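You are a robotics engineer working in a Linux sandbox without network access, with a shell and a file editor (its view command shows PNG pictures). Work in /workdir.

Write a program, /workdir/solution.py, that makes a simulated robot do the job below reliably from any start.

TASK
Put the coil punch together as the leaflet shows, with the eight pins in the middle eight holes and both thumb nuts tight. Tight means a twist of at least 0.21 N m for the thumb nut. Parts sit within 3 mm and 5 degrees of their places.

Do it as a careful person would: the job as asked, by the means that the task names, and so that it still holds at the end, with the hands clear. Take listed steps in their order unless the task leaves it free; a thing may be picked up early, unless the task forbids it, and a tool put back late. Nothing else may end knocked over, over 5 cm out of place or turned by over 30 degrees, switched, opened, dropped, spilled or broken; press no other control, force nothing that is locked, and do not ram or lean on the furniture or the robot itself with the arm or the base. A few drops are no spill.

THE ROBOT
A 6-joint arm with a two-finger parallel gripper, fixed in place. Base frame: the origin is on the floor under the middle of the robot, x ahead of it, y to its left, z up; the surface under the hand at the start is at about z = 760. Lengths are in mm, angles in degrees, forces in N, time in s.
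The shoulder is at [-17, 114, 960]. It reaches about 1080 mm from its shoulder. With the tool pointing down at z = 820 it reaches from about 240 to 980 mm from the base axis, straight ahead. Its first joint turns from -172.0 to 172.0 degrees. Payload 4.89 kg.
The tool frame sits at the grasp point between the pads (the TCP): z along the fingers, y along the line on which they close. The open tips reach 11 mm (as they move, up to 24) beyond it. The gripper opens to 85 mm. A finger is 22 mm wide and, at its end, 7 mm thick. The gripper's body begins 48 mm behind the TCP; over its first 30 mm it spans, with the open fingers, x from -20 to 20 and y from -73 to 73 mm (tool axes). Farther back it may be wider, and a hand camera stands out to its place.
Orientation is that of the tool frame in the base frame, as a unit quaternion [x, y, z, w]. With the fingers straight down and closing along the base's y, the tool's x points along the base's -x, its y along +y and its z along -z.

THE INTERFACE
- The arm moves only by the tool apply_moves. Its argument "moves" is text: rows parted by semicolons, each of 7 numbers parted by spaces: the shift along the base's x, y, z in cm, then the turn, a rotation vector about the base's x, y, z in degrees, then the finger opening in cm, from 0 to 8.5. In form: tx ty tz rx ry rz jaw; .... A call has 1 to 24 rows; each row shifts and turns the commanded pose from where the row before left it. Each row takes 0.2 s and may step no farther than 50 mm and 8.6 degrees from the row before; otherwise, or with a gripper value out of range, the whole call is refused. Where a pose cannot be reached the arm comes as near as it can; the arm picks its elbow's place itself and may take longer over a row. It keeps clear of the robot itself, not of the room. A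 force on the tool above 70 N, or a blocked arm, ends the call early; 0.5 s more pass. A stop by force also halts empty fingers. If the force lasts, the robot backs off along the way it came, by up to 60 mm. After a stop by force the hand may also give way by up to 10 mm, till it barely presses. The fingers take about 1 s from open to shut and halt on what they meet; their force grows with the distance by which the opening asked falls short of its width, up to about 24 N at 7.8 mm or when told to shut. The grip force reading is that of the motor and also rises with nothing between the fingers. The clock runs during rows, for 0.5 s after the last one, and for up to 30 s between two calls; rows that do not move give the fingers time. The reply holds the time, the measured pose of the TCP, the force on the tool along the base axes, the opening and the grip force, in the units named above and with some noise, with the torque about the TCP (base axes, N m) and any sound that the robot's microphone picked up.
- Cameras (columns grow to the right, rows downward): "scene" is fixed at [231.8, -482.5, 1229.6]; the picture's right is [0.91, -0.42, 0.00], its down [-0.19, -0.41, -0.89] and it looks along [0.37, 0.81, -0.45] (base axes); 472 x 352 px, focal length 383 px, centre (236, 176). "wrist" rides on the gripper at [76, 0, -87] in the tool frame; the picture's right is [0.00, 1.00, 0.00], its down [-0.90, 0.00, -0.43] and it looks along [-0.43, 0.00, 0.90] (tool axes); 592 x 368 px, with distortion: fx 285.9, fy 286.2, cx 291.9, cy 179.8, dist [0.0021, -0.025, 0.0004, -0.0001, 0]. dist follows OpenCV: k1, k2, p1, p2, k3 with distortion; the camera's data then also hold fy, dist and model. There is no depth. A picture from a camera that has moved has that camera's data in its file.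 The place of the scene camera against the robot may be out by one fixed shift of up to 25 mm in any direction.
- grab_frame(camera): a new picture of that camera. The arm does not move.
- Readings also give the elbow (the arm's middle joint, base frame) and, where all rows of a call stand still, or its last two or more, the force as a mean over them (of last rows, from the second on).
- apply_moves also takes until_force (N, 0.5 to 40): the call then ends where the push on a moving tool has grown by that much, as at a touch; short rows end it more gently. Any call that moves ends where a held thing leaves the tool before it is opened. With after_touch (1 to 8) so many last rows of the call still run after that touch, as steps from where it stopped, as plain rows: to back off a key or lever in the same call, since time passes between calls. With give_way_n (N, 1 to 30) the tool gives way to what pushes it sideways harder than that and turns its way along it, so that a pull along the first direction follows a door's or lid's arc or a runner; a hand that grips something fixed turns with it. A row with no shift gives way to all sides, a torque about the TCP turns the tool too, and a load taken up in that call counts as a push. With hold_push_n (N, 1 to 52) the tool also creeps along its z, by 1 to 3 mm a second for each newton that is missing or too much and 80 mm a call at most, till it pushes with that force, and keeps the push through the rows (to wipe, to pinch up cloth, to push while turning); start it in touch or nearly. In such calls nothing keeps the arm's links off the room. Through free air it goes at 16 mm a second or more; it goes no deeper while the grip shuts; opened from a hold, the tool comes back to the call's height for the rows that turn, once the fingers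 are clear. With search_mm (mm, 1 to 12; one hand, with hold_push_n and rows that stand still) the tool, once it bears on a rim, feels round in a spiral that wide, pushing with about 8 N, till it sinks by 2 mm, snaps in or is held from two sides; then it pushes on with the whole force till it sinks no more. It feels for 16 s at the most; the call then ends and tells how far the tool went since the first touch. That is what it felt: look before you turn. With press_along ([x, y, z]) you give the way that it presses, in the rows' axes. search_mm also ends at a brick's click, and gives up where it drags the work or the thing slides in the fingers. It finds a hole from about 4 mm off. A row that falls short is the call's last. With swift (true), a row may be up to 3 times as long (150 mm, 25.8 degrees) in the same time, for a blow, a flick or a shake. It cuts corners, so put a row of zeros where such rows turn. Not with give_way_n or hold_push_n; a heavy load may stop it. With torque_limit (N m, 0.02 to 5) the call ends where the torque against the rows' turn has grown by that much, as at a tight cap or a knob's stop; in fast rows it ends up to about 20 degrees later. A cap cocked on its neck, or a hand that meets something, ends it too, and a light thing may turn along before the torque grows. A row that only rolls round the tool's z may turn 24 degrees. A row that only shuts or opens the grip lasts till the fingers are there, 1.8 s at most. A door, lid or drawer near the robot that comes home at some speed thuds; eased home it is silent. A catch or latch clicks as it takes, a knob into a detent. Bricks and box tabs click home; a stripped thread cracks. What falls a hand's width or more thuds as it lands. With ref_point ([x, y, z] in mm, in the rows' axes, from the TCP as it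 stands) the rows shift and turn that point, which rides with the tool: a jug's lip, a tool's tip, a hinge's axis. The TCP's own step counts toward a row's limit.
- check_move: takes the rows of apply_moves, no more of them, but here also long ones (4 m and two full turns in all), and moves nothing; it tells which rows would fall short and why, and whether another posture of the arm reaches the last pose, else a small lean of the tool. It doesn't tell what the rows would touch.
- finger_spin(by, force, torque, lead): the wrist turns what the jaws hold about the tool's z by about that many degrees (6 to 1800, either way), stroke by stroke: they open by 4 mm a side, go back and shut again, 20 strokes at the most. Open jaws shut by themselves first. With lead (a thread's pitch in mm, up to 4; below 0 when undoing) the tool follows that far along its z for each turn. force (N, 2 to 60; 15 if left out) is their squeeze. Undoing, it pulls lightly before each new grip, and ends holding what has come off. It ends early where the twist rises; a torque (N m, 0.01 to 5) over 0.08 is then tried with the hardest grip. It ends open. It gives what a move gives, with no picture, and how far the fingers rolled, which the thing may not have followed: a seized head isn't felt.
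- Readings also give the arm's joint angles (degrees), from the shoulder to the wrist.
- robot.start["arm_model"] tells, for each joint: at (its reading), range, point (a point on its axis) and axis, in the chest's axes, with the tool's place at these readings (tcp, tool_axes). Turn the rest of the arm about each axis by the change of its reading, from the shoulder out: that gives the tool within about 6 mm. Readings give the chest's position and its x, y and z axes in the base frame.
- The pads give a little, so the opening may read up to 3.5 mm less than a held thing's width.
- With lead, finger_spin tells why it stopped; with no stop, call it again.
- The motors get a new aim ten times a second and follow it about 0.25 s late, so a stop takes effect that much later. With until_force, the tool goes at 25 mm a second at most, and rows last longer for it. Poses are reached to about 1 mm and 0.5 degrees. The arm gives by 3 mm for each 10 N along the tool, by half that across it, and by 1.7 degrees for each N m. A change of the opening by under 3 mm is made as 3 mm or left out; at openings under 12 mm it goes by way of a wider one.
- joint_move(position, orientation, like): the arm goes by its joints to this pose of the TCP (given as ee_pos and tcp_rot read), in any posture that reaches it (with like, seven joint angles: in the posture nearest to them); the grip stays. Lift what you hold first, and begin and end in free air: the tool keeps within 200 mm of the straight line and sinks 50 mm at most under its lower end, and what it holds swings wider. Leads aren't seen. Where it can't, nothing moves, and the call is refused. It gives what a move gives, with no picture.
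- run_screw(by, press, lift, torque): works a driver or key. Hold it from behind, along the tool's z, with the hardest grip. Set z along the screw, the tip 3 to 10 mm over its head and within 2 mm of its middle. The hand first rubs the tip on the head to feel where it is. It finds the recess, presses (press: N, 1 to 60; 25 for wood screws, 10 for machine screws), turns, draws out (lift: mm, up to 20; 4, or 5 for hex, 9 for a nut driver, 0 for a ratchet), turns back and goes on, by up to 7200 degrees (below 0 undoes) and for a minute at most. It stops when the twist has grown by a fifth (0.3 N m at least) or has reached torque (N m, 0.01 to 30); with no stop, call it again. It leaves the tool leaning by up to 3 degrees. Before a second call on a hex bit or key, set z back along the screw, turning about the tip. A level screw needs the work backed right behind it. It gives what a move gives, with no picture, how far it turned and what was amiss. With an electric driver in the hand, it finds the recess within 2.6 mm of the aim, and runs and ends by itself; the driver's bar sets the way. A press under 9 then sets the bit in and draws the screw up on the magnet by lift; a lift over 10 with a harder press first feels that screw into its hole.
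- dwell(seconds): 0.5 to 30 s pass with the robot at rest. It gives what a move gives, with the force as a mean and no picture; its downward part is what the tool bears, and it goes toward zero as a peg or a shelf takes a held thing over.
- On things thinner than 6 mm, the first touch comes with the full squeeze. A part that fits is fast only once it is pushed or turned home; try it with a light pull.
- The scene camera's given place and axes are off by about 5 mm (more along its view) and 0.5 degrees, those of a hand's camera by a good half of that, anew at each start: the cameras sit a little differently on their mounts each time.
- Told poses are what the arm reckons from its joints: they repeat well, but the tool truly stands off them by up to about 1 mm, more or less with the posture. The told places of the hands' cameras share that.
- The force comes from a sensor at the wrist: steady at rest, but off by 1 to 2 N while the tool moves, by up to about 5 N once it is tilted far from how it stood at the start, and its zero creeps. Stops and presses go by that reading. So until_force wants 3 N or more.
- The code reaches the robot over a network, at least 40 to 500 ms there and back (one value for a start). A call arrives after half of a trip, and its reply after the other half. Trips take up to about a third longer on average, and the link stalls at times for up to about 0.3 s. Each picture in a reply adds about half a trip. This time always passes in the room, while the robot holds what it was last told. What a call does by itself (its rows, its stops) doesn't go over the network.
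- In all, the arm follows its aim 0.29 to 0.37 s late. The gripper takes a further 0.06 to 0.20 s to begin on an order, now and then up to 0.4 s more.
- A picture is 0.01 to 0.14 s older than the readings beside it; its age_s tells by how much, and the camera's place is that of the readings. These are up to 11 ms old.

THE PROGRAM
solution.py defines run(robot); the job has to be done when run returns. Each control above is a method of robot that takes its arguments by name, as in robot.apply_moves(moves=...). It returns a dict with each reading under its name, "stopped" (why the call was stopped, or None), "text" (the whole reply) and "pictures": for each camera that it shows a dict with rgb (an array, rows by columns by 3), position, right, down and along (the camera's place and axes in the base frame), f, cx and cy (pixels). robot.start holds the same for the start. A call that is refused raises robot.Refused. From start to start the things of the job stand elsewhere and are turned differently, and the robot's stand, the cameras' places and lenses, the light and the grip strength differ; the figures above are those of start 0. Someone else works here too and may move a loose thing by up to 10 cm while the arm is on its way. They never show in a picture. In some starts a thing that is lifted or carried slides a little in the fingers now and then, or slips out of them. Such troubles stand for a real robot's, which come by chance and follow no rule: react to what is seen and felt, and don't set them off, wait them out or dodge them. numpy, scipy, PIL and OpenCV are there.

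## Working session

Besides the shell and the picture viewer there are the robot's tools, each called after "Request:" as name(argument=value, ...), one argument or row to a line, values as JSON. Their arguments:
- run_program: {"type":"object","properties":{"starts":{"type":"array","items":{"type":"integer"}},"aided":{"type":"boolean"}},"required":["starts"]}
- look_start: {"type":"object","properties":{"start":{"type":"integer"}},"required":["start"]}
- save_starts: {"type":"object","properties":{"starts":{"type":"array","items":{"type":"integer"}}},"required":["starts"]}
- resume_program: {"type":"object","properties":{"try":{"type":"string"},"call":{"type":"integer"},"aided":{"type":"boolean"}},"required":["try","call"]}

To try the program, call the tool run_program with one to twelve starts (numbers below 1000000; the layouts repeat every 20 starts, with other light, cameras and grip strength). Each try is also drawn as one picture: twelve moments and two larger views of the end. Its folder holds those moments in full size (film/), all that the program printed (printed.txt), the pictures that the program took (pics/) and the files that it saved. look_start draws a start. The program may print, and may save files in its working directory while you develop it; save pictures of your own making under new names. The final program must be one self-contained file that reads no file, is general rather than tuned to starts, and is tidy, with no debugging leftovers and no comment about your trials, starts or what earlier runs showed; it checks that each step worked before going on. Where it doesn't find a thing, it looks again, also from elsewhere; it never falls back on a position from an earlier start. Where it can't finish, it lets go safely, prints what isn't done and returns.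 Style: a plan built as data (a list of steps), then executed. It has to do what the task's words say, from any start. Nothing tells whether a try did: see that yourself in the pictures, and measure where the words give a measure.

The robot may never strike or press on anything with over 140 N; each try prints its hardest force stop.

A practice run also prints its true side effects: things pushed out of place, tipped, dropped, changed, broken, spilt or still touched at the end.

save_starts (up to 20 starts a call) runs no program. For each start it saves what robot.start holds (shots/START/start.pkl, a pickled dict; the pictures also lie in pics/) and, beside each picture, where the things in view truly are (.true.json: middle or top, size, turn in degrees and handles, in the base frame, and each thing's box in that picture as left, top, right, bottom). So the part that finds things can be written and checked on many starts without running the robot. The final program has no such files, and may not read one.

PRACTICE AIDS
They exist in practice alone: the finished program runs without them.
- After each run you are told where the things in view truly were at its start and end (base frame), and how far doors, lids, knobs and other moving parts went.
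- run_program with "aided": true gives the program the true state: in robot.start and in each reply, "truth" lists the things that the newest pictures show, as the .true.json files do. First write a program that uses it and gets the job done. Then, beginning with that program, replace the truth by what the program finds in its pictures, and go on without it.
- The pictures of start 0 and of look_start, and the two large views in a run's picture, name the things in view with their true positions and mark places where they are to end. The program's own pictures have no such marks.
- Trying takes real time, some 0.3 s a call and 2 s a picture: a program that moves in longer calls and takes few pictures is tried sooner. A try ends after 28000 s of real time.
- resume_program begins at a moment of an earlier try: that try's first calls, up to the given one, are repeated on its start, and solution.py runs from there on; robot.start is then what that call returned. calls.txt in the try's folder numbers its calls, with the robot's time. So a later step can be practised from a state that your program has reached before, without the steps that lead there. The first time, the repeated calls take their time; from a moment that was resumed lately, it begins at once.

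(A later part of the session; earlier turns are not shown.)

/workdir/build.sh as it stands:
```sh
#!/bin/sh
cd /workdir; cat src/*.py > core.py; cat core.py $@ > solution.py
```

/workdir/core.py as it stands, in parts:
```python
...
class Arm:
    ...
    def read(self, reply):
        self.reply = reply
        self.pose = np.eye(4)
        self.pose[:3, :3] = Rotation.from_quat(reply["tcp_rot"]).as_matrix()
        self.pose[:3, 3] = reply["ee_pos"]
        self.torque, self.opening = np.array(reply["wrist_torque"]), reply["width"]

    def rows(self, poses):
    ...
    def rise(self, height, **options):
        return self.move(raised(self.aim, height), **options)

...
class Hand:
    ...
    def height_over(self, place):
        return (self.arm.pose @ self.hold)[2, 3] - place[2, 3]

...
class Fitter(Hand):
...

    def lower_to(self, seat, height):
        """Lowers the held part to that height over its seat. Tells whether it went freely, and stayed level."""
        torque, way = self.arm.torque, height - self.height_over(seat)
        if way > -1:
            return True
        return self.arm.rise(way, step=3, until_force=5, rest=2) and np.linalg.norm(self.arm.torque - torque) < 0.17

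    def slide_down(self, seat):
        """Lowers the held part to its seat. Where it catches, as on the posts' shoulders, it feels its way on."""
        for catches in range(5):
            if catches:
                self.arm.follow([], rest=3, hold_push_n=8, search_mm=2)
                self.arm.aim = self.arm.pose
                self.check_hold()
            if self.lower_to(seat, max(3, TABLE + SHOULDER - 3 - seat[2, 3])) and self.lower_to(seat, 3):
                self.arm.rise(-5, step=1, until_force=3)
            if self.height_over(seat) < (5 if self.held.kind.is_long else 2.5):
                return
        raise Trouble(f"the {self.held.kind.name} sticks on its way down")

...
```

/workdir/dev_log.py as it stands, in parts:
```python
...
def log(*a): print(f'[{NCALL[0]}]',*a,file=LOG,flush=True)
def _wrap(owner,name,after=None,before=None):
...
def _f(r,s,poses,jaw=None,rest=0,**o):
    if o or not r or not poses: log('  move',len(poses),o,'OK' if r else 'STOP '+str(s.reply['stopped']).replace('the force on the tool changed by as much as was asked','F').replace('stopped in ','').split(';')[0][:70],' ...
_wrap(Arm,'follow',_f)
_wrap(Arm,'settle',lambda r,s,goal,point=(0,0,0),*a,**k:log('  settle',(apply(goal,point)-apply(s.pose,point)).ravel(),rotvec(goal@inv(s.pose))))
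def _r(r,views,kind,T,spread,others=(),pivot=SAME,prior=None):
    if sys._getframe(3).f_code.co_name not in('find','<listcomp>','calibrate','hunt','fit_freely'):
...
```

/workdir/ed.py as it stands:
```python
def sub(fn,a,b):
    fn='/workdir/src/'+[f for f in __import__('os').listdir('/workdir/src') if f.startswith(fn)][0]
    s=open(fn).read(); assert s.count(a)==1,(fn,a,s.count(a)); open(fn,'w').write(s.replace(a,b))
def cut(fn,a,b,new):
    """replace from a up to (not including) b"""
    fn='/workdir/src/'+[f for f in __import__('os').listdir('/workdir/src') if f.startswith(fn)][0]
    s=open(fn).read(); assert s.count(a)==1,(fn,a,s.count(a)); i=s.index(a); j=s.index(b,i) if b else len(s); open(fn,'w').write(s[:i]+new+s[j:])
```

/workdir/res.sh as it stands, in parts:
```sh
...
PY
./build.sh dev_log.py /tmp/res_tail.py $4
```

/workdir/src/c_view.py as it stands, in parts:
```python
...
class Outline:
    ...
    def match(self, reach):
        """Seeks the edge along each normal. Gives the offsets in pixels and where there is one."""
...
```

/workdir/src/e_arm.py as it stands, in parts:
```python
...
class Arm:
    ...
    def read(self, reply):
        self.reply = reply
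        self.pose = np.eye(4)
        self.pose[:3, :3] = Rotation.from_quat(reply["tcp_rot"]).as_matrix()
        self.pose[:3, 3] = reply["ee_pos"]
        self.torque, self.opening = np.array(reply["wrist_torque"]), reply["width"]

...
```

Request:
run_program(
  starts=[80,81,82,83,84,85,86,87,88,89,90,91],
)

```text
start 80: the program ran to its end; ended at 1428 s after 629 calls; force stops 0; side effects: none; picture: runs/051_start80/film.png
truly, at the start (base frame, mm): punch base middle [603.0, 352.0, 823.0], turned 41.0 degrees; chip tray middle [783.0, 71.0, 775.0], turned -87.0 degrees; paper stop middle [465.0, 135.0, 770.0], turned -8.0 degrees; stripper plate middle [566.0, 625.0, 777.0], turned -58.0 degrees; pin carrier middle [622.0, 659.0, 780.0], turned -58.0 degrees; pressure bar middle [677.0, 693.0, 784.0], turned -58.0 degrees; punch pin middle [620.0, 133.0, 790.0], turned -93.0 degrees; punch pin middle [619.0, 103.0, 790.0], turned -93.0 degrees; punch pin middle [617.0, 73.0, 790.0], turned -93.0 degrees; punch pin middle [615.0, 43.0, 790.0], turned -93.0 degrees; punch pin middle [656.0, 131.0, 790.0], turned -93.0 degrees; punch pin middle [655.0, 101.0, 790.0], turned -93.0 degrees; punch pin middle [653.0, 71.0, 790.0], turned -93.0 degrees; punch pin middle [651.0, 41.0, 790.0], turned -93.0 degrees; die spring middle [551.0, 112.0, 772.0], turned 6.0 degrees; die spring middle [439.0, 15.0, 772.0], turned -79.0 degrees
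truly, at the end (base frame, mm): punch base middle [602.0, 352.0, 823.0], turned 41.0 degrees; chip tray middle [620.0, 333.0, 783.0], turned 41.0 degrees; paper stop middle [577.0, 288.0, 810.0], turned -139.0 degrees; stripper plate middle [586.0, 371.0, 806.0], turned 41.0 degrees; pin carrier middle [586.0, 372.0, 840.0], turned 41.0 degrees; pressure bar middle [586.0, 371.0, 856.0], turned 41.0 degrees; die spring middle [512.0, 308.0, 821.0], turned -32.0 degrees; thumb nut middle [512.0, 307.0, 874.0], turned -103.0 degrees; thumb nut middle [660.0, 435.0, 874.0], turned 30.0 degrees; leaflet middle [923.0, 404.0, 893.0], turned -93.0 degrees; bar rest middle [622.0, 659.0, 767.0], turned -58.0 degrees; pin block middle [636.0, 87.0, 774.0], turned -93.0 degrees
The coil punch is put together.

start 81: the program ran to its end; ended at 1852 s after 752 calls; force stops 0; side effects: none; picture: runs/051_start81/film.png
truly, at the start (base frame, mm): punch base middle [700.0, 161.0, 823.0], turned -90.0 degrees; chip tray middle [1010.0, -80.0, 775.0], turned 37.0 degrees; paper stop middle [484.0, -203.0, 770.0], turned -69.0 degrees; stripper plate middle [598.0, 491.0, 777.0], turned -80.0 degrees; pin carrier middle [662.0, 503.0, 780.0], turned -80.0 degrees; pressure bar middle [814.0, 421.0, 770.0], turned 85.0 degrees; punch pin middle [715.0, -25.0, 790.0], turned -85.0 degrees; punch pin middle [718.0, -55.0, 790.0], turned -85.0 degrees; punch pin middle [721.0, -85.0, 790.0], turned -85.0 degrees; punch pin middle [724.0, -115.0, 790.0], turned -85.0 degrees; punch pin middle [751.0, -22.0, 790.0], turned -85.0 degrees; punch pin middle [754.0, -52.0, 790.0], turned -85.0 degrees; punch pin middle [757.0, -82.0, 790.0], turned -85.0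 degrees; punch pin middle [759.0, -111.0, 790.0], turned -85.0 degrees; die spring middle [595.0, 200.0, 772.0], turned -130.0 degrees; die spring middle [538.0, 204.0, 772.0], turned -106.0 degrees
truly, at the end (base frame, mm): punch base middle [700.0, 161.0, 823.0], turned -90.0 degrees; chip tray middle [674.0, 162.0, 783.0], turned -90.0 degrees; paper stop middle [668.0, 224.0, 810.0], turned -90.0 degrees; stripper plate middle [725.0, 160.0, 806.0], turned -90.0 degrees; pin carrier middle [725.0, 160.0, 840.0], turned -91.0 degrees; pressure bar middle [724.0, 161.0, 856.0], turned 90.0 degrees; die spring middle [723.0, 63.0, 821.0], turned -123.0 degrees; thumb nut middle [725.0, 259.0, 874.0], turned 176.0 degrees; thumb nut middle [724.0, 63.0, 874.0], turned -124.0 degrees; pin block middle [737.0, -68.0, 774.0], turned -85.0 degrees; leaflet middle [956.0, 337.0, 893.0], turned -88.0 degrees; purple notebook middle [781.0, -264.0, 771.0], turned -100.0 degrees; purple notebook middle [779.0, -276.0, 778.0], turned 80.0 degrees; purple notebook middle [779.0, -276.0, 764.0], turned 80.0 degrees
chip tray into the slot: the die spring has slipped out of the fingers
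chip tray into the slot: the chip tray has slipped out of the fingers
thumb nut 2 tight: the thumb nut has slipped out of the fingers
The coil punch is put together.

start 82: the program ran to its end; ended at 1532 s after 613 calls; force stops 0; side effects: none; picture: runs/051_start82/film.png
truly, at the start (base frame, mm): punch base middle [728.0, 342.0, 823.0], turned -94.0 degrees; chip tray middle [846.0, 74.0, 775.0], turned -166.0 degrees; paper stop middle [493.0, -7.0, 770.0], turned -27.0 degrees; stripper plate middle [603.0, 684.0, 777.0], turned -122.0 degrees; pin carrier middle [658.0, 650.0, 780.0], turned -122.0 degrees; pressure bar middle [713.0, 616.0, 784.0], turned -122.0 degrees; punch pin middle [655.0, 146.0, 790.0], turned -89.0 degrees; punch pin middle [656.0, 116.0, 790.0], turned -89.0 degrees; punch pin middle [656.0, 86.0, 790.0], turned -89.0 degrees; punch pin middle [656.0, 56.0, 790.0], turned -89.0 degrees; punch pin middle [691.0, 146.0, 790.0], turned -89.0 degrees; punch pin middle [692.0, 116.0, 790.0], turned -89.0 degrees; punch pin middle [692.0, 86.0, 790.0], turned -89.0 degrees; punch pin middle [692.0, 56.0, 790.0], turned -89.0 degrees; die spring middle [568.0, 464.0, 772.0], turned 25.0 degrees; die spring middle [598.0, 379.0, 772.0], turned 83.0 degrees
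truly, at the end (base frame, mm): punch base middle [728.0, 342.0, 823.0], turned -94.0 degrees; chip tray middle [701.0, 343.0, 783.0], turned -94.0 degrees; paper stop middle [700.0, 407.0, 810.0], turned -94.0 degrees; stripper plate middle [752.0, 341.0, 806.0], turned -94.0 degrees; pin carrier middle [753.0, 341.0, 840.0], turned -94.0 degrees; pressure bar middle [753.0, 340.0, 856.0], turned -94.0 degrees; die spring middle [747.0, 243.0, 821.0], turned 94.0 degrees; thumb nut middle [759.0, 438.0, 874.0], turned -73.0 degrees; thumb nut middle [746.0, 243.0, 874.0], turned -70.0 degrees; pin block middle [674.0, 101.0, 774.0], turned -89.0 degrees; leaflet middle [970.0, 473.0, 893.0], turned -99.0 degrees; purple notebook middle [781.0, -114.0, 771.0], turned -100.0 degrees; purple notebook middle [779.0, -126.0, 778.0], turned 80.0 degrees; purple notebook middle [779.0, -126.0, 764.0], turned 80.0 degrees
stripper plate on the posts: the stripper plate sticks on its way down
The coil punch is put together.

start 83: the program ran to its end; ended at 1817 s after 753 calls; force stops 0; side effects: none; picture: runs/051_start83/film.png
truly, at the start (base frame, mm): punch base middle [583.0, 167.0, 823.0], turned 166.0 degrees; chip tray middle [868.0, -67.0, 775.0], turned -102.0 degrees; paper stop middle [372.0, 74.0, 770.0], turned 176.0 degrees; stripper plate middle [537.0, 463.0, 777.0], turned -124.0 degrees; pin carrier middle [591.0, 426.0, 780.0], turned -124.0 degrees; pressure bar middle [775.0, 328.0, 770.0], turned -91.0 degrees; punch pin middle [632.0, -44.0, 790.0], turned -95.0 degrees; punch pin middle [630.0, -74.0, 790.0], turned -95.0 degrees; punch pin middle [627.0, -104.0, 790.0], turned -95.0 degrees; punch pin middle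 [625.0, -134.0, 790.0], turned -95.0 degrees; punch pin middle [668.0, -47.0, 790.0], turned -95.0 degrees; punch pin middle [665.0, -77.0, 790.0], turned -95.0 degrees; punch pin middle [663.0, -107.0, 790.0], turned -95.0 degrees; punch pin middle [661.0, -137.0, 790.0], turned -95.0 degrees; die spring middle [670.0, 12.0, 772.0], turned -37.0 degrees; die spring middle [758.0, 164.0, 772.0], turned 26.0 degrees
truly, at the end (base frame, mm): punch base middle [487.0, 95.0, 823.0], turned -166.0 degrees; chip tray middle [481.0, 120.0, 783.0], turned -165.0 degrees; paper stop middle [540.0, 141.0, 810.0], turned -166.0 degrees; stripper plate middle [494.0, 71.0, 806.0], turned -166.0 degrees; pin carrier middle [493.0, 70.0, 840.0], turned -166.0 degrees; pressure bar middle [493.0, 70.0, 856.0], turned 14.0 degrees; die spring middle [589.0, 95.0, 821.0], turned 37.0 degrees; die spring middle [399.0, 46.0, 821.0], turned 18.0 degrees; thumb nut middle [588.0, 95.0, 874.0], turned -48.0 degrees; thumb nut middle [399.0, 46.0, 874.0], turned 160.0 degrees; pin block middle [646.0, -91.0, 774.0], turned -95.0 degrees
thumb nut 1 tight: the thumb nut has slipped out of the fingers
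The coil punch is put together.

start 84: the program ran to its end; ended at 1529 s after 631 calls; force stops 0; side effects: none; picture: runs/051_start84/film.png
truly, at the start (base frame, mm): punch base middle [750.0, 301.0, 823.0], turned -94.0 degrees; chip tray middle [990.0, 11.0, 775.0], turned 83.0 degrees; paper stop middle [634.0, 178.0, 770.0], turned 16.0 degrees; stripper plate middle [625.0, 607.0, 777.0], turned -85.0 degrees; pin carrier middle [690.0, 612.0, 780.0], turned -85.0 degrees; pressure bar middle [755.0, 617.0, 784.0], turned -85.0 degrees; punch pin middle [741.0, 119.0, 790.0], turned -112.0 degrees; punch pin middle [730.0, 91.0, 790.0], turned -112.0 degrees; punch pin middle [719.0, 63.0, 790.0], turned -112.0 degrees; punch pin middle [708.0, 35.0, 790.0], turned -112.0 degrees; punch pin middle [775.0, 106.0, 790.0], turned -112.0 degrees; punch pin middle [764.0, 78.0, 790.0], turned -112.0 degrees; punch pin middle [753.0, 50.0, 790.0], turned -112.0 degrees; punch pin middle [741.0, 22.0, 790.0], turned -112.0 degrees; die spring middle [494.0, 102.0, 772.0], turned 171.0 degrees; die spring middle [561.0, 145.0, 772.0], turned 132.0 degrees
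truly, at the end (base frame, mm): punch base middle [750.0, 301.0, 823.0], turned -94.0 degrees; chip tray middle [724.0, 302.0, 783.0], turned -94.0 degrees; paper stop middle [723.0, 366.0, 810.0], turned 86.0 degrees; stripper plate middle [776.0, 298.0, 806.0], turned -94.0 degrees; pin carrier middle [775.0, 299.0, 840.0], turned -94.0 degrees; pressure bar middle [775.0, 299.0, 856.0], turned -94.0 degrees; punch pin middle [778.0, 330.0, 830.0], turned 86.0 degrees; punch pin middle [776.0, 305.0, 830.0], turned 86.0 degrees; punch pin middle [774.0, 280.0, 830.0], turned 86.0 degrees; punch pin middle [772.0, 254.0, 830.0], turned -14.0 degrees; die spring middle [768.0, 202.0, 821.0], turned 155.0 degrees; die spring middle [783.0, 397.0, 821.0], turned 158.0 degrees; thumb nut middle [783.0, 397.0, 874.0], turned -76.0 degrees; thumb nut middle [768.0, 201.0, 874.0], turned -161.0 degrees; pin block middle [741.0, 70.0, 774.0], turned -112.0 degrees; leaflet middle [1015.0, 417.0, 893.0], turned -97.0 degrees
thumb nut 2 tight: the fingers did not get hold of the thumb nut
The coil punch is put together.

start 85: the program ran to its end; ended at 1467 s after 601 calls; force stops 0; side effects: none; picture: runs/051_start85/film.png
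truly, at the start (base frame, mm): punch base middle [527.0, 352.0, 823.0], turned -99.0 degrees; chip tray middle [939.0, 66.0, 775.0], turned 11.0 degrees; paper stop middle [589.0, 71.0, 770.0], turned 10.0 degrees; stripper plate middle [569.0, 625.0, 777.0], turned -96.0 degrees; pin carrier middle [634.0, 619.0, 780.0], turned -96.0 degrees; pressure bar middle [699.0, 613.0, 784.0], turned -96.0 degrees; punch pin middle [735.0, 126.0, 790.0], turned -105.0 degrees; punch pin middle [728.0, 97.0, 790.0], turned -105.0 degrees; punch pin middle [720.0, 68.0, 790.0], turned -105.0 degrees; punch pin middle [713.0, 39.0, 790.0], turned -105.0 degrees; punch pin middle [770.0, 117.0, 790.0], turned -105.0 degrees; punch pin middle [763.0, 88.0, 790.0], turned -105.0 degrees; punch pin middle [755.0, 59.0, 790.0], turned -105.0 degrees; punch pin middle [747.0, 30.0, 790.0], turned -105.0 degrees; die spring middle [742.0, 300.0, 772.0], turned -96.0 degrees; die spring middle [694.0, 216.0, 772.0], turned -66.0 degrees
truly, at the end (base frame, mm): punch base middle [554.0, 337.0, 823.0], turned -114.0 degrees; chip tray middle [530.0, 348.0, 783.0], turned -114.0 degrees; paper stop middle [550.0, 408.0, 810.0], turned 66.0 degrees; stripper plate middle [576.0, 327.0, 806.0], turned -114.0 degrees; pin carrier middle [576.0, 327.0, 840.0], turned -115.0 degrees; pressure bar middle [576.0, 327.0, 856.0], turned -114.0 degrees; die spring middle [536.0, 239.0, 821.0], turned -67.0 degrees; thumb nut middle [617.0, 417.0, 874.0], turned 172.0 degrees; thumb nut middle [536.0, 238.0, 874.0], turned 160.0 degrees; pin block middle [741.0, 78.0, 774.0], turned -105.0 degrees; bar rest middle [634.0, 619.0, 767.0], turned -96.0 degrees
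The coil punch is put together.

start 86: the program ran to its end; ended at 1514 s after 674 calls; force stops 0; side effects: none; picture: runs/051_start86/film.png
truly, at the start (base frame, mm): punch base middle [721.0, 270.0, 823.0], turned -85.0 degrees; chip tray middle [1043.0, 63.0, 775.0], turned 10.0 degrees; paper stop middle [665.0, -159.0, 770.0], turned 94.0 degrees; stripper plate middle [623.0, 588.0, 777.0], turned -91.0 degrees; pin carrier middle [688.0, 587.0, 780.0], turned -91.0 degrees; pressure bar middle [753.0, 587.0, 784.0], turned -91.0 degrees; punch pin middle [836.0, 129.0, 790.0], turned -92.0 degrees; punch pin middle [834.0, 99.0, 790.0], turned -92.0 degrees; punch pin middle [833.0, 69.0, 790.0], turned -92.0 degrees; punch pin middle [832.0, 39.0, 790.0], turned -92.0 degrees; punch pin middle [870.0, 98.0, 790.0], turned -92.0 degrees; punch pin middle [869.0, 68.0, 790.0], turned -92.0 degrees; punch pin middle [868.0, 38.0, 790.0], turned -92.0 degrees; die spring middle [886.0, -66.0, 772.0], turned 131.0 degrees; thumb nut middle [753.0, 8.0, 767.0], turned -83.0 degrees; thumb nut middle [555.0, 28.0, 767.0], turned 117.0 degrees
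truly, at the end (base frame, mm): punch base middle [721.0, 270.0, 823.0], turned -85.0 degrees; chip tray middle [695.0, 268.0, 783.0], turned -85.0 degrees; paper stop middle [684.0, 330.0, 810.0], turned 95.0 degrees; stripper plate middle [745.0, 273.0, 806.0], turned -85.0 degrees; pin carrier middle [746.0, 273.0, 840.0], turned -85.0 degrees; pressure bar middle [746.0, 273.0, 856.0], turned -85.0 degrees; die spring middle [755.0, 175.0, 821.0], turned 152.0 degrees; thumb nut middle [737.0, 370.0, 874.0], turned -65.0 degrees; thumb nut middle [754.0, 175.0, 874.0], turned 98.0 degrees; pin block middle [852.0, 83.0, 774.0], turned -92.0 degrees; leaflet middle [1035.0, 401.0, 893.0], turned -86.0 degrees; purple notebook middle [881.0, -164.0, 771.0], turned -100.0 degrees; purple notebook middle [879.0, -176.0, 778.0], turned 80.0 degrees; purple notebook middle [879.0, -176.0, 764.0], turned 80.0 degrees
chip tray into the slot: the chip tray has slipped out of the fingers
pin 1 in its hole: the punch pin has slipped out of the fingers
thumb nut 1 tight: the thumb nut has slipped out of the fingers
The coil punch is put together.

start 87: the program ran to its end; ended at 1797 s after 801 calls; force stops 0; side effects: none; picture: runs/051_start87/film.png
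truly, at the start (base frame, mm): punch base middle [424.0, 305.0, 823.0], turned -66.0 degrees; chip tray middle [674.0, 231.0, 775.0], turned 168.0 degrees; paper stop middle [598.0, -258.0, 770.0], turned -61.0 degrees; stripper plate middle [593.0, 543.0, 777.0], turned -81.0 degrees; pin carrier middle [657.0, 553.0, 780.0], turned -81.0 degrees; pressure bar middle [721.0, 563.0, 784.0], turned -81.0 degrees; punch pin middle [626.0, 23.0, 790.0], turned -81.0 degrees; punch pin middle [631.0, -7.0, 790.0], turned -81.0 degrees; punch pin middle [636.0, -37.0, 790.0], turned -81.0 degrees; punch pin middle [640.0, -66.0, 790.0], turned -81.0 degrees; punch pin middle [661.0, 28.0, 790.0], turned -81.0 degrees; punch pin middle [666.0, -1.0, 790.0], turned -81.0 degrees; punch pin middle [671.0, -31.0, 790.0], turned -81.0 degrees; punch pin middle [676.0, -60.0, 790.0], turned -81.0 degrees; die spring middle [733.0, 6.0, 772.0], turned -172.0 degrees; die spring middle [549.0, 63.0, 772.0], turned 125.0 degrees
truly, at the end (base frame, mm): punch base middle [503.0, 286.0, 823.0], turned -38.0 degrees; chip tray middle [488.0, 265.0, 783.0], turned -38.0 degrees; paper stop middle [434.0, 299.0, 810.0], turned -38.0 degrees; stripper plate middle [518.0, 306.0, 806.0], turned -38.0 degrees; pin carrier middle [518.0, 306.0, 840.0], turned -38.0 degrees; pressure bar middle [518.0, 306.0, 856.0], turned 142.0 degrees; punch pin middle [483.0, 334.0, 830.0], turned 100.0 degrees; punch pin middle [503.0, 318.0, 830.0], turned 102.0 degrees; punch pin middle [524.0, 303.0, 830.0], turned 101.0 degrees; punch pin middle [493.0, 325.0, 830.0], turned 142.0 degrees; punch pin middle [513.0, 310.0, 830.0], turned 130.0 degrees; punch pin middle [554.0, 279.0, 830.0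], turned 83.0 degrees; die spring middle [596.0, 246.0, 821.0], turned -169.0 degrees; die spring middle [441.0, 367.0, 821.0], turned 166.0 degrees; thumb nut middle [441.0, 366.0, 874.0], turned -91.0 degrees; thumb nut middle [596.0, 246.0, 874.0], turned 102.0 degrees
The coil punch is put together.

start 88: the program ran to its end; ended at 1678 s after 683 calls; force stops 0; side effects: none; picture: runs/051_start88/film.png
truly, at the start (base frame, mm): punch base middle [732.0, 236.0, 823.0], turned -91.0 degrees; chip tray middle [850.0, -36.0, 775.0], turned -113.0 degrees; paper stop middle [587.0, 122.0, 770.0], turned -33.0 degrees; stripper plate middle [632.0, 549.0, 777.0], turned -91.0 degrees; pin carrier middle [697.0, 549.0, 780.0], turned -91.0 degrees; pressure bar middle [817.0, 510.0, 770.0], turned -89.0 degrees; punch pin middle [685.0, 65.0, 790.0], turned -96.0 degrees; punch pin middle [682.0, 35.0, 790.0], turned -96.0 degrees; punch pin middle [678.0, 5.0, 790.0], turned -96.0 degrees; punch pin middle [675.0, -24.0, 790.0], turned -96.0 degrees; punch pin middle [721.0, 61.0, 790.0], turned -96.0 degrees; punch pin middle [717.0, 31.0, 790.0], turned -96.0 degrees; punch pin middle [714.0, 1.0, 790.0], turned -96.0 degrees; punch pin middle [711.0, -28.0, 790.0], turned -96.0 degrees; die spring middle [572.0, 340.0, 772.0], turned -166.0 degrees; die spring middle [627.0, -73.0, 772.0], turned -139.0 degrees
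truly, at the end (base frame, mm): punch base middle [732.0, 236.0, 823.0], turned -91.0 degrees; chip tray middle [706.0, 236.0, 783.0], turned -91.0 degrees; paper stop middle [701.0, 299.0, 810.0], turned -91.0 degrees; stripper plate middle [757.0, 235.0, 806.0], turned -91.0 degrees; pin carrier middle [757.0, 236.0, 840.0], turned -91.0 degrees; pressure bar middle [757.0, 235.0, 856.0], turned -91.0 degrees; die spring middle [759.0, 334.0, 821.0], turned -158.0 degrees; die spring middle [755.0, 137.0, 821.0], turned -169.0 degrees; thumb nut middle [759.0, 333.0, 874.0], turned -79.0 degrees; thumb nut middle [755.0, 137.0, 874.0], turned 83.0 degrees; pin block middle [698.0, 18.0, 774.0], turned -96.0 degrees; leaflet middle [967.0, 348.0, 893.0], turned -86.0 degrees; purple notebook middle [781.0, -214.0, 771.0], turned -100.0 degrees; purple notebook middle [779.0, -226.0, 778.0], turned 80.0 degrees; purple notebook middle [779.0, -226.0, 764.0], turned 80.0 degrees
chip tray into the slot: the fingers did not get hold of the chip tray
The coil punch is put together.

start 89: the program ran to its end; ended at 1353 s after 590 calls; force stops 0; side effects: none; picture: runs/051_start89/film.png
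truly, at the start (base frame, mm): punch base middle [756.0, 185.0, 823.0], turned -116.0 degrees; chip tray middle [1021.0, -74.0, 775.0], turned 121.0 degrees; paper stop middle [559.0, -21.0, 770.0], turned 73.0 degrees; stripper plate middle [689.0, 460.0, 777.0], turned -61.0 degrees; pin carrier middle [746.0, 491.0, 780.0], turned -61.0 degrees; pressure bar middle [913.0, 520.0, 770.0], turned -84.0 degrees; punch pin middle [809.0, -34.0, 790.0], turned -80.0 degrees; punch pin middle [814.0, -64.0, 790.0], turned -80.0 degrees; punch pin middle [819.0, -94.0, 790.0], turned -80.0 degrees; punch pin middle [824.0, -123.0, 790.0], turned -80.0 degrees; punch pin middle [844.0, -28.0, 790.0], turned -80.0 degrees; punch pin middle [849.0, -58.0, 790.0], turned -80.0 degrees; punch pin middle [855.0, -87.0, 790.0], turned -80.0 degrees; punch pin middle [860.0, -117.0, 790.0], turned -80.0 degrees; die spring middle [759.0, -261.0, 772.0], turned 2.0 degrees; die spring middle [693.0, 0.0, 772.0], turned -118.0 degrees
truly, at the end (base frame, mm): punch base middle [756.0, 185.0, 823.0], turned -116.0 degrees; chip tray middle [732.0, 195.0, 783.0], turned -115.0 degrees; paper stop middle [754.0, 255.0, 810.0], turned 64.0 degrees; stripper plate middle [779.0, 174.0, 806.0], turned -115.0 degrees; pin carrier middle [779.0, 174.0, 840.0], turned -115.0 degrees; pressure bar middle [779.0, 174.0, 856.0], turned -115.0 degrees; die spring middle [738.0, 85.0, 821.0], turned 7.0 degrees; thumb nut middle [821.0, 262.0, 874.0], turned -56.0 degrees; thumb nut middle [737.0, 86.0, 874.0], turned -71.0 degrees; pin block middle [834.0, -76.0, 774.0], turned -80.0 degrees; leaflet middle [1078.0, 281.0, 893.0], turned -93.0 degrees; purple notebook middle [881.0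, -264.0, 771.0], turned -100.0 degrees; purple notebook middle [879.0, -276.0, 778.0], turned 80.0 degrees; purple notebook middle [879.0, -276.0, 764.0], turned 80.0 degrees
The coil punch is put together.

start 90: the program ran to its end; ended at 1535 s after 626 calls; force stops 1, the hardest at 70 N; side effects: none; picture: runs/051_start90/film.png
truly, at the start (base frame, mm): punch base middle [683.0, 216.0, 823.0], turned -177.0 degrees; chip tray middle [1049.0, -93.0, 775.0], turned -162.0 degrees; paper stop middle [871.0, 66.0, 770.0], turned -6.0 degrees; stripper plate middle [741.0, 424.0, 777.0], turned -63.0 degrees; pin carrier middle [798.0, 454.0, 780.0], turned -63.0 degrees; pressure bar middle [856.0, 483.0, 784.0], turned -63.0 degrees; punch pin middle [695.0, 72.0, 790.0], turned -62.0 degrees; punch pin middle [709.0, 46.0, 790.0], turned -62.0 degrees; punch pin middle [723.0, 19.0, 790.0], turned -62.0 degrees; punch pin middle [738.0, -7.0, 790.0], turned -62.0 degrees; punch pin middle [727.0, 89.0, 790.0], turned -62.0 degrees; punch pin middle [741.0, 63.0, 790.0], turned -62.0 degrees; punch pin middle [755.0, 36.0, 790.0], turned -62.0 degrees; punch pin middle [769.0, 10.0, 790.0], turned -62.0 degrees; die spring middle [592.0, 335.0, 772.0], turned 96.0 degrees; die spring middle [775.0, -85.0, 772.0], turned 172.0 degrees
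truly, at the end (base frame, mm): punch base middle [643.0, 197.0, 823.0], turned -174.0 degrees; chip tray middle [640.0, 223.0, 783.0], turned -174.0 degrees; paper stop middle [701.0, 235.0, 810.0], turned 6.0 degrees; stripper plate middle [645.0, 172.0, 806.0], turned -174.0 degrees; pin carrier middle [645.0, 172.0, 840.0], turned -174.0 degrees; pressure bar middle [645.0, 172.0, 856.0], turned 6.0 degrees; punch pin middle [639.0, 171.0, 830.0], turned -35.0 degrees; punch pin middle [626.0, 170.0, 830.0], turned 6.0 degrees; punch pin middle [601.0, 167.0, 830.0], turned -54.0 degrees; die spring middle [549.0, 162.0, 821.0], turned 9.0 degrees; die spring middle [743.0, 183.0, 821.0], turned 180.0 degrees; thumb nut middle [743.0, 182.0, 874.0], turned 174.0 degrees; thumb nut middle [548.0, 162.0, 874.0], turned -38.0 degrees; pin block middle [732.0, 41.0, 774.0], turned -62.0 degrees; bar rest middle [798.0, 454.0, 767.0], turned -63.0 degrees
The coil punch is put together.

start 91: the program ran to its end; ended at 1441 s after 664 calls; force stops 0; side effects: none; picture: runs/051_start91/film.png
truly, at the start (base frame, mm): punch base middle [652.0, -213.0, 823.0], turned 2.0 degrees; chip tray middle [815.0, -471.0, 775.0], turned 63.0 degrees; paper stop middle [441.0, -584.0, 770.0], turned 149.0 degrees; stripper plate middle [605.0, 71.0, 777.0], turned -88.0 degrees; pin carrier middle [670.0, 73.0, 780.0], turned -88.0 degrees; pressure bar middle [510.0, 11.0, 770.0], turned -106.0 degrees; punch pin middle [642.0, -386.0, 790.0], turned -104.0 degrees; punch pin middle [635.0, -415.0, 790.0], turned -104.0 degrees; punch pin middle [628.0, -444.0, 790.0], turned -104.0 degrees; punch pin middle [621.0, -473.0, 790.0], turned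 -104.0 degrees; punch pin middle [677.0, -394.0, 790.0], turned -104.0 degrees; punch pin middle [670.0, -424.0, 790.0], turned -104.0 degrees; punch pin middle [663.0, -453.0, 790.0], turned -104.0 degrees; punch pin middle [656.0, -482.0, 790.0], turned -104.0 degrees; die spring middle [502.0, -400.0, 772.0], turned -142.0 degrees; die spring middle [537.0, -538.0, 772.0], turned 13.0 degrees
truly, at the end (base frame, mm): punch base middle [581.0, -221.0, 823.0], turned -17.0 degrees; chip tray middle [572.0, -245.0, 783.0], turned -17.0 degrees; paper stop middle [512.0, -233.0, 810.0], turned 163.0 degrees; stripper plate middle [589.0, -197.0, 806.0], turned -17.0 degrees; pin carrier middle [589.0, -196.0, 840.0], turned -17.0 degrees; pressure bar middle [589.0, -197.0, 856.0], turned 163.0 degrees; punch pin middle [547.0, -183.0, 830.0], turned -8.0 degrees; punch pin middle [570.0, -191.0, 830.0], turned -13.0 degrees; punch pin middle [595.0, -198.0, 830.0], turned -15.0 degrees; punch pin middle [619.0, -206.0, 830.0], turned -102.0 degrees; punch pin middle [558.0, -187.0, 830.0], turned 164.0 degrees; punch pin middle [583.0, -194.0, 830.0], turned 164.0 degrees; punch pin middle [607.0, -202.0, 830.0], turned 164.0 degrees; punch pin middle [632.0, -209.0, 830.0], turned -76.0 degrees; die spring middle [495.0, -168.0, 821.0], turned -138.0 degrees; die spring middle [683.0, -225.0, 821.0], turned 76.0 degrees
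The coil punch is put together.
```

```bash
cd /workdir; cat ev; ./ev 051 200 200 | cut -c1-220 | head -120
```

```text
#!/bin/sh
# events of interest in runs
for d in /workdir/runs/$1*/; do echo "## $(basename $d)"; sed 's/^[^[]*\[/[/; s/  */ /g; s/\[ /[/g; s/ \]/]/g; s/.until_force.: //; s/.hold_push_n.: 8, .search_mm.: 2/SEARCH/' $d/log.txt | awk '/\] ==/{s=$3} /TROUBLE|SEARCH|SOUND|check|Error|move (9|14) \{[45]\} STOP/{print "s" s, $0}' | cut -c1-${2:-150} | uniq -f2 | head -${3:-12}; done
## 051_start80
s1 [86] move 9 {4} STOP row 7: F z 43.7 F [0.4 -0.7 -0.1] M [0. -0.04 0.06] w 14.0
s3 [154] move 0 {SEARCH} STOP row 3: it sank and bears again, or is held from two sides z 66.0 F [0.7 0.9 -2.3] M [-0.05 -0.03 0.03] w 34.0
s17 [580] move 9 {4} STOP row 6: F z 153.5 F [0. -0.5 -0.3] M [-0.02 0.1 0.] w 27.6
s17 [592] move 9 {4} STOP row 7: F z 153.2 F [-0.4 -0.1 -0.7] M [-0.02 -0.03 0.] w 27.6
s17 [605] move 9 {4} STOP row 6: F z 154.1 F [-0.3 -0.1 0.] M [0.02 -0.05 0.] w 27.6
## 051_start81
s1 [71] TROUBLE the die spring has slipped out of the fingers
s1 [126] SOUND thud
s1 [126] TROUBLE the chip tray has slipped out of the fingers
s5 [308] move 0 {SEARCH} STOP row 3: it sank and bears again, or is held from two sides z 86.6 F [0. 1.5 0.6] M [-0.17 -0.03 0.] w 16.5
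s6 [337] move 0 {SEARCH} OK z 128.4 F [5.9 1.8 6.3] M [-0.29 -0.05 -0.45] w 34.1
s6 [338] move 9 {5} STOP row 3: F z 128.3 F [4.2 0.2 -0.2] M [-0.19 -0.04 -0.03] w 34.1
s6 [339] move 0 {SEARCH} STOP row 3: it sank and bears again, or is held from two sides z 128.1 F [-0.2 1.5 2.] M [-0.12 -0.01 0.05] w 34.1
s6 [340] move 9 {5} STOP row 3: F z 128.1 F [0.3 0.9 -1.4] M [-0.11 -0.09 0.12] w 34.1
s6 [341] move 0 {SEARCH} STOP row 3: it sank and bears again, or is held from two sides z 102.1 F [0.5 1.8 -1.2] M [-0.21 0. 0.01] w 34.1
s17 [647] TROUBLE the thumb nut has slipped out of the fingers
## 051_start82
s3 [163] move 0 {SEARCH} STOP row 3: it sank and bears again, or is held from two sides z 120.6 F [1. 0.1 -1.6] M [0.15 0.12 0.] w 34.0
s3 [165] move 0 {SEARCH} STOP row 3: it sank and bears again, or is held from two sides z 116.1 F [-1.2 -1.8 -1.2] M [0.22 -0.08 0.03] w 34.0
s3 [167] move 0 {SEARCH} STOP row 3: it sank and bears again, or is held from two sides z 115.7 F [0.3 -0.3 -1.6] M [0.21 -0.02 0.] w 34.0
s3 [169] move 0 {SEARCH} STOP row 3: it sank and bears again, or is held from two sides z 115.2 F [0.5 0. -0.6] M [0.17 0.02 0.01] w 34.0
s3 [170] TROUBLE the stripper plate sticks on its way down
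## 051_start83
s3 [238] move 0 {SEARCH} STOP row 3: it sank and bears again, or is held from two sides z 69.2 F [-0.3 0.4 -2.8] M [-0.06 -0.05 0.] w 34.0
s4 [260] move 0 {SEARCH} STOP row 3: it sank and bears again, or is held from two sides z 87.3 F [-0.1 0.3 0.5] M [-0.03 0.01 0.01] w 18.0
s6 [322] move 0 {SEARCH} STOP row 3: it sank and bears again, or is held from two sides z 98.1 F [0.4 0.9 -1.8] M [-0.09 -0.07 -0.01] w 34.0
s15 [595] move 0 {SEARCH} STOP row 3: it sank and bears again, or is held from two sides z 126.9 F [0.4 -0.5 -3.6] M [0.04 0.03 0.25] w 28.1
s16 [614] TROUBLE the thumb nut has slipped out of the fingers
## 051_start84
s1 [83] move 9 {4} STOP row 8: F z 42.0 F [-0.3 -0.4 -0.6] M [0.07 0.07 -0.04] w 13.9
s6 [226] move 0 {SEARCH} STOP row 3: it sank and bears again, or is held from two sides z 98.1 F [-0.3 0. 0.3] M [0.03 -0.01 0.01] w 34.0
s15 [514] move 0 {SEARCH} STOP None z 116.1 F [3.6 0.4 6.1] M [0.02 0.03 0.68] w 28.1
s17 [566] TROUBLE the fingers did not get hold of the thumb nut
## 051_start85
s1 [106] move 9 {4} STOP row 8: F z 43.5 F [-1.1 0.8 -0.3] M [-0.05 -0.05 -0.03] w 14.0
s5 [241] move 0 {SEARCH} OK z 86.4 F [2.5 -3.7 6.6] M [-0.04 0.05 -0.01] w 16.6
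s6 [268] move 0 {SEARCH} STOP None z 94.7 F [1.7 5.2 3.8] M [0.18 -0.09 0.09] w 33.8
## 051_start86
s1 [47] TROUBLE the chip tray has slipped out of the fingers
s7 [264] TROUBLE the punch pin has slipped out of the fingers
s16 [569] TROUBLE the thumb nut has slipped out of the fingers
## 051_start87
s1 [265] move 9 {4} STOP row 8: F z 43.5 F [-0.5 -1. -0.9] M [0.09 -0.01 -0.02] w 13.9
s15 [727] move 0 {SEARCH} STOP None z 116.0 F [5.7 1.1 -2.3] M [0.05 -0.09 -0.31] w 27.9
## 051_start88
s1 [70] TROUBLE the fingers did not get hold of the chip tray
s1 [141] move 9 {4} STOP row 9: F z 43.8 F [-1. -0.2 0.4] M [-0.01 -0.01 -0.07] w 14.0
## 051_start89
s2 [121] move 0 {SEARCH} STOP row 3: it sank and bears again, or is held from two sides z 68.6 F [1.2 0.4 -0.4] M [0.08 0.07 -0.02] w 20.0
s3 [150] move 0 {SEARCH} STOP row 3: it sank and bears again, or is held from two sides z 65.7 F [-0.5 -0.7 -2.2] M [0.07 -0.05 0.02] w 34.0
s4 [175] move 0 {SEARCH} STOP row 3: it sank and bears again, or is held from two sides z 86.3 F [0.1 -0.7 0.6] M [0.06 0.03 -0.01] w 16.5
s5 [200] move 0 {SEARCH} STOP row 3: it sank and bears again, or is held from two sides z 87.2 F [0.4 -0.2 0.7] M [0. 0.08 0.] w 18.0
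s15 [519] move 0 {SEARCH} STOP row 3: it sank and bears again, or is held from two sides z 117.9 F [1.1 0.1 0.2] M [-0.05 0.26 0.01] w 28.0
## 051_start90
s3 [185] move 0 {SEARCH} STOP row 3: the force on the tool passed its limit at 70 N (the readings ar z 63.5 F [-0.2 0.7 -3.4] M [0.03 -0.03 0.1] w 33.9
s6 [286] move 0 {SEARCH} STOP row 3: it sank and bears again, or is held from two sides z 98.3 F [-0.1 0.4 -1.8] M [-0.06 -0.07 0.02] w 33.9
s13 [475] move 0 {SEARCH} STOP row 3: it sank and bears again, or is held from two sides z 112.7 F [0.8 0.1 0.3] M [0.09 -0.04 0.01] w 10.8
s15 [557] move 0 {SEARCH} STOP row 3: it sank and bears again, or is held from two sides z 117.8 F [0.2 0.8 -2.2] M [0.07 -0.02 0.03] w 27.9
## 051_start91
s1 [178] move 9 {4} STOP row 9: F z 43.9 F [-0.4 -0.7 -0.7] M [-0.06 0.01 0.07] w 14.0
s3 [240] move 0 {SEARCH} STOP row 3: it sank and bears again, or is held from two sides z 64.1 F [-0.1 0. -3.] M [-0.03 0. -0.02] w 33.8
```

```bash
cd /workdir; awk '/^\[17[5-9]\]|^\[18[0-9]\]/' runs/051_start90/log.txt | cut -c1-230; echo; awk '/^\[15[0-9]\]|^\[1[6-9][0-9]\]/' runs/051_start82/log.txt | cut -c1-230; grep -n "^18[3-6]" runs/051_start90/calls.txt | cut -c1-400
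```

```text
[182]   settle [-0.03 -0.02  0.44] [0.2  0.08 0.01]
[183]   move 9 {'until_force': 5} OK z 140.8 F [-0.5  0.4 -2.8] M [-0.05 -0.06  0.05] w 33.9
[184]   move 5 {'until_force': 5} OK z 126.3 F [-0.7 -0.8 -2.5] M [ 0.12 -0.11  0.03] w 33.9
[185]   move 0 {'hold_push_n': 8, 'search_mm': 2} STOP row 3: the force on the tool passed its limit at 70 N (the readings ar z 63.5 F [-0.2  0.7 -3.4] M [ 0.03 -0.03  0.1 ] w 33.9
[186]   move 5 {'until_force': 3} STOP row 4: F z 63.5 F [ 0.2  0.8 -2.5] M [-0.04  0.02  0.11] w 33.9
[187]   move 0 {} OK z 63.5 F [-0.4  0.1 -0.2] M [-0.01 -0.07  0.03] w 45.6
[189] view 35
[189]   fit leave stripper plate [35] d [ 0.82  1.07  0.33 -0.03 -0.17 -0.52] at [644.8 172.2 803. ] -174.07 sup 0.84/224
[189] ==  4 spring 1 on its post t=392 cpu=49

[150]   move 6 {'until_force': 25} OK z 66.1 F [ 0.6 -0.6 -3.6] M [0.1  0.09 0.  ] w 34.0
[154] view 28
[154]   fit weigh_up stripper plate [28] d [-0.11  0.04 -0.42 -0.07  0.07 -0.05] at [696.4 318.5 911.7] -93.6 sup 0.88/160
[154]   fit measure punch base [28] d [-0.13 -0.46  0.07 -0.    0.    0.09] at [726.9 342.  759.9] -93.69 sup 0.99/175
[159]   settle [ 0.05 -0.05  0.04] [-0.1  -0.06 -0.01]
[160]   move 9 {'until_force': 5} OK z 141.5 F [ 0.  -0.4 -2.9] M [0.08 0.   0.03] w 34.0
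[161]   move 6 {'until_force': 5} OK z 126.5 F [-0.2 -0.2 -1.1] M [-0.06  0.03  0.  ] w 34.0
[162]   move 20 {'until_force': 5} STOP row 5: F z 120.7 F [ 1.1 -0.1 -2. ] M [-0.03  0.08  0.01] w 34.0
[163]   move 0 {'hold_push_n': 8, 'search_mm': 2} STOP row 3: it sank and bears again, or is held from two sides z 120.6 F [ 1.   0.1 -1.6] M [0.15 0.12 0.  ] w 34.0
[164]   move 18 {'until_force': 5} STOP row 3: F z 120.6 F [ 0.9 -0.2 -2. ] M [ 0.11  0.13 -0.01] w 34.0
[165]   move 0 {'hold_push_n': 8, 'search_mm': 2} STOP row 3: it sank and bears again, or is held from two sides z 116.1 F [-1.2 -1.8 -1.2] M [ 0.22 -0.08  0.03] w 34.0
[166]   move 16 {'until_force': 5} STOP row 3: F z 116.1 F [ 0.3 -1.1 -2.1] M [0.16 0.   0.04] w 34.0
[167]   move 0 {'hold_push_n': 8, 'search_mm': 2} STOP row 3: it sank and bears again, or is held from two sides z 115.7 F [ 0.3 -0.3 -1.6] M [ 0.21 -0.02  0.  ] w 34.0
[168]   move 16 {'until_force': 5} STOP row 3: F z 115.7 F [-0.2 -0.9 -1.4] M [ 0.19 -0.05 -0.02] w 34.0
[169]   move 0 {'hold_push_n': 8, 'search_mm': 2} STOP row 3: it sank and bears again, or is held from two sides z 115.2 F [ 0.5  0.  -0.6] M [0.17 0.02 0.01] w 34.0
[170]   move 16 {'until_force': 5} STOP row 3: F z 115.2 F [ 0.6 -0.9 -1.2] M [0.23 0.06 0.03] w 34.0
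[170] TROUBLE the stripper plate sticks on its way down
[171]   move 8 {'until_force': 30} OK z 175.2 F [ 0.5 -0.3 -3.2] M [0.06 0.05 0.01] w 34.0
[171] ==  3 stripper plate on the posts t=354 cpu=45
[174] view 29
[174]   fit weigh_up stripper plate [29] d [-0.21 -0.31  0.03 -0.04  1.14  0.7 ] at [696.  319.1 910.1] -94.3 sup 0.30/161
[174]   fit weigh_up stripper plate [29] d [-1.57 -0.01  1.51 -0.05 -0.31 -0.08] at [695.7 318.8 908.5] -93.53 sup 0.80/182
[174]   fit measure punch base [29] d [-0.03  0.06  0.08  0.    0.   -0.07] at [726.8 342.1 760. ] -93.76 sup 0.98/175
[182]   settle [ 0.22  0.03 -0.14] [-0.08  0.01  0.01]
[183]   move 15 {'until_force': 5} OK z 142.2 F [ 0.4 -0.8 -2.3] M [0.11 0.07 0.02] w 34.0
[184]   move 5 {'until_force': 5} OK z 127.9 F [-0.3 -0.2 -1.9] M [ 0.02 -0.06  0.02] w 34.0
[185]   move 20 {'until_force': 5} OK z 69.8 F [ 0.3 -0.6 -1.6] M [0.06 0.05 0.03] w 34.0
[186]   move 5 {'until_force': 3} STOP row 5: F z 66.9 F [-0.1 -0.9 -1.1] M [0. 0. 0.] w 34.0
[187]   move 0 {} OK z 66.9 F [ 0.  -0.7  1.4] M [ 0.08 -0.02  0.01] w 45.9
[189] view 30
[189]   fit leave stripper plate [30] d [-0.29  0.11 -0.02 -0.03 -0.01  0.  ] at [751.9 340.7 803. ] -93.76 sup 0.85/216
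[189] ==  4 spring 1 on its post t=387 cpu=46
[192]   move 0 {} OK z 107.1 F [ 0.1 -0.4  1.3] M [0.07 0.01 0.02] w 30.0
[193] view 31
[193]   fit measure die spring [31] d [-0.32 -0.64  0.4  -0.    0.   -0.  ] at [566.9 463.4 760.4] -80.0 sup 0.85/72
[193] take die spring w 18 tilt 0 tool tilt 0
[195]   settle [-0.25 -0.17 -0.1 ] [ 0.12 -0.32 -0.24]
[196]   move 11 {'until_force': 6} OK z 41.5 F [-0.1 -1.   0.8] M [0.15 0.01 0.02] w 30.0
[197]   move 4 {'until_force': 4} OK z 37.3 F [ 0.  -0.9  1.1] M [0.13 0.   0.03] w 30.0
[198]   move 0 {} OK z 37.4 F [ 0.1 -1.1  1.5] M [0.19 0.01 0.03] w 16.7
[199]   move 6 {'until_force': 25} OK z 68.1 F [ 0.  -0.1  0. ] M [ 0.04 -0.01  0.02] w 16.7
183:183 362.1 s apply_moves
184:184 364.5 s apply_moves
185:185 386.4 s apply_moves
186:186 387.9 s apply_moves
```

```bash
cd /workdir; cat > t_tq.py <<'E'
import glob,re,numpy as np
rows=[]
for d in sorted(glob.glob('runs/04[3-5]*')+glob.glob('runs/051*')):
    try: L=open(d+'/log.txt').read().split('\n')
    except: continue
    step=None; mv=[]
    for l in L:
        m=re.match(r'\[\d+\] ==\s+(\d+)',l)
        if m: step=int(m[1]); continue
        m=re.match(r'\[(\d+)\]\s+move (\d+) (\{.*?\}) (.*?) z ([-\d.]+) F \[(.*?)\] M \[(.*?)\]',l)
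        if m: mv.append((step,int(m[1]),m[3],m[4],float(m[5]),np.array(m[6].split(),float),np.array(m[7].split(),float)))
    for i in range(1,len(mv)-1):
        s,n,o,r,z,F,M=mv[i]
        if "'until_force': 5" in o and r=='OK' and mv[i-1][1]==n-1 and 'until_force' in mv[i-1][2]:
            nx=mv[i+1]
            rows.append((d[5:],s,n,z,np.linalg.norm(M-mv[i-1][6]),(M-mv[i-1][6]),F[2]-mv[i-1][5][2],'search' in nx[2],nx[4],nx[3][:30]))
t=np.array([r[4] for r in rows]); print(len(t),np.percentile(t,[50,75,90,95]))
for r in rows:
    if r[7]: print(r[0],r[1],r[2],r[3],'%.2f'%r[4],r[5].round(2),'dF %.1f'%r[6],'->',r[8],r[9])
E
python t_tq.py
```

```text
364 [0.07211103 0.10049876 0.13179518 0.17311833]
045_start55 11 483 114.8 0.17 [-0.14  0.1  -0.02] dF 0.1 -> 111.5 STOP row 3: it sank and bears 
045_start63 15 657 137.5 0.31 [ 0.1  -0.29 -0.01] dF 3.0 -> 118.3 STOP row 3: it sank and bears 
045_start64 3 136 127.6 0.19 [ 0.19 -0.02  0.  ] dF 1.7 -> 114.7 STOP row 3: it sank and bears 
045_start67 10 448 114.6 0.22 [-0.08  0.2   0.  ] dF 0.1 -> 112.2 STOP row 3: it sank and bears 
045_start70 6 320 129.6 0.33 [ 0.05 -0.33  0.  ] dF 1.9 -> 98.7 STOP row 3: it sank and bears 
045_start71 5 293 88.7 0.20 [0.08 0.18 0.02] dF 0.5 -> 86.9 STOP row 3: it sank and bears 
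045_start72 15 535 138.2 0.21 [-0.2   0.05 -0.05] dF 4.4 -> 133.8 STOP row 3: it sank and bears 
045_start79 15 642 136.5 0.34 [ 0.15 -0.31 -0.01] dF 2.3 -> 130.2 STOP row 3: it sank and bears 
051_start81 6 336 129.8 0.18 [ 0.18 -0.01  0.04] dF 2.1 -> 128.4 OK
051_start83 6 321 128.7 0.19 [-0.13 -0.12 -0.07] dF 3.1 -> 98.1 STOP row 3: it sank and bears 
051_start83 15 594 136.0 0.30 [ 0.01 -0.3   0.01] dF 2.6 -> 126.9 STOP row 3: it sank and bears 
051_start84 15 513 135.8 0.17 [-0.04  0.17  0.  ] dF -0.3 -> 116.1 STOP None
051_start85 5 240 89.5 0.17 [ 0.   -0.17 -0.03] dF 0.1 -> 86.4 OK
051_start85 6 267 128.8 0.22 [ 0.2  -0.08 -0.01] dF 1.6 -> 94.7 STOP None
051_start87 15 726 136.3 0.26 [-0.13 -0.22 -0.04] dF 3.4 -> 116.0 STOP None
051_start89 2 120 71.6 0.17 [ 0.17 -0.04 -0.01] dF -0.2 -> 68.6 STOP row 3: it sank and bears 
051_start90 3 184 126.3 0.18 [ 0.17 -0.05 -0.02] dF 0.3 -> 63.5 STOP row 3: the force on the t
051_start90 13 474 116.0 0.19 [-0.1  -0.16  0.  ] dF -0.5 -> 112.7 STOP row 3: it sank and bears 
```

```bash
cd /workdir; python - <<'E'
from ed import *
sub('e','''        self.torque, self.opening = np.array(reply["wrist_torque"]), reply["width"]
''','''        self.opening = reply["width"]

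    def torque(self):
        """The torque on the tool at rest, as a mean of several readings."""
        return np.mean([self.robot.dwell(seconds=0.5)["wrist_torque"] for _ in range(4)], axis=0)
''')
cut('h','    def lower_to(self, seat, height):','    def slide_down(','''    def lower_to(self, seat, height):
        """Lowers the held part to that height over its seat. Tells whether it went freely, with neither end caught."""
        way = height - self.height_over(seat)
        if way > -1:
            return True
        if not self.held.kind.is_long:
            return self.arm.rise(way, step=3, until_force=5)
        before = self.arm.torque()
        return self.arm.rise(way, step=3, until_force=5) and np.linalg.norm(self.arm.torque() - before) < 0.15

''')
s=open('dev_log.py').read(); s=s.replace("'M',s.torque,","'M',np.array(s.reply['wrist_torque']),").replace("_wrap(Arm,'follow',_f)\n","_wrap(Arm,'follow',_f)\n_wrap(Arm,'torque',lambda r,s:log('  torque',r))\n"); open('dev_log.py','w').write(s)
E
./build.sh dev_log.py; python -c "
import solution; print(len(solution.PLAN))"; rm -f log.txt; grep -n "\.torque" core.py; awk 'length>120' core.py
```

```text
18
2188:        before = self.arm.torque()
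2189:        return self.arm.rise(way, step=3, until_force=5) and np.linalg.norm(self.arm.torque() - before) < 0.15
```

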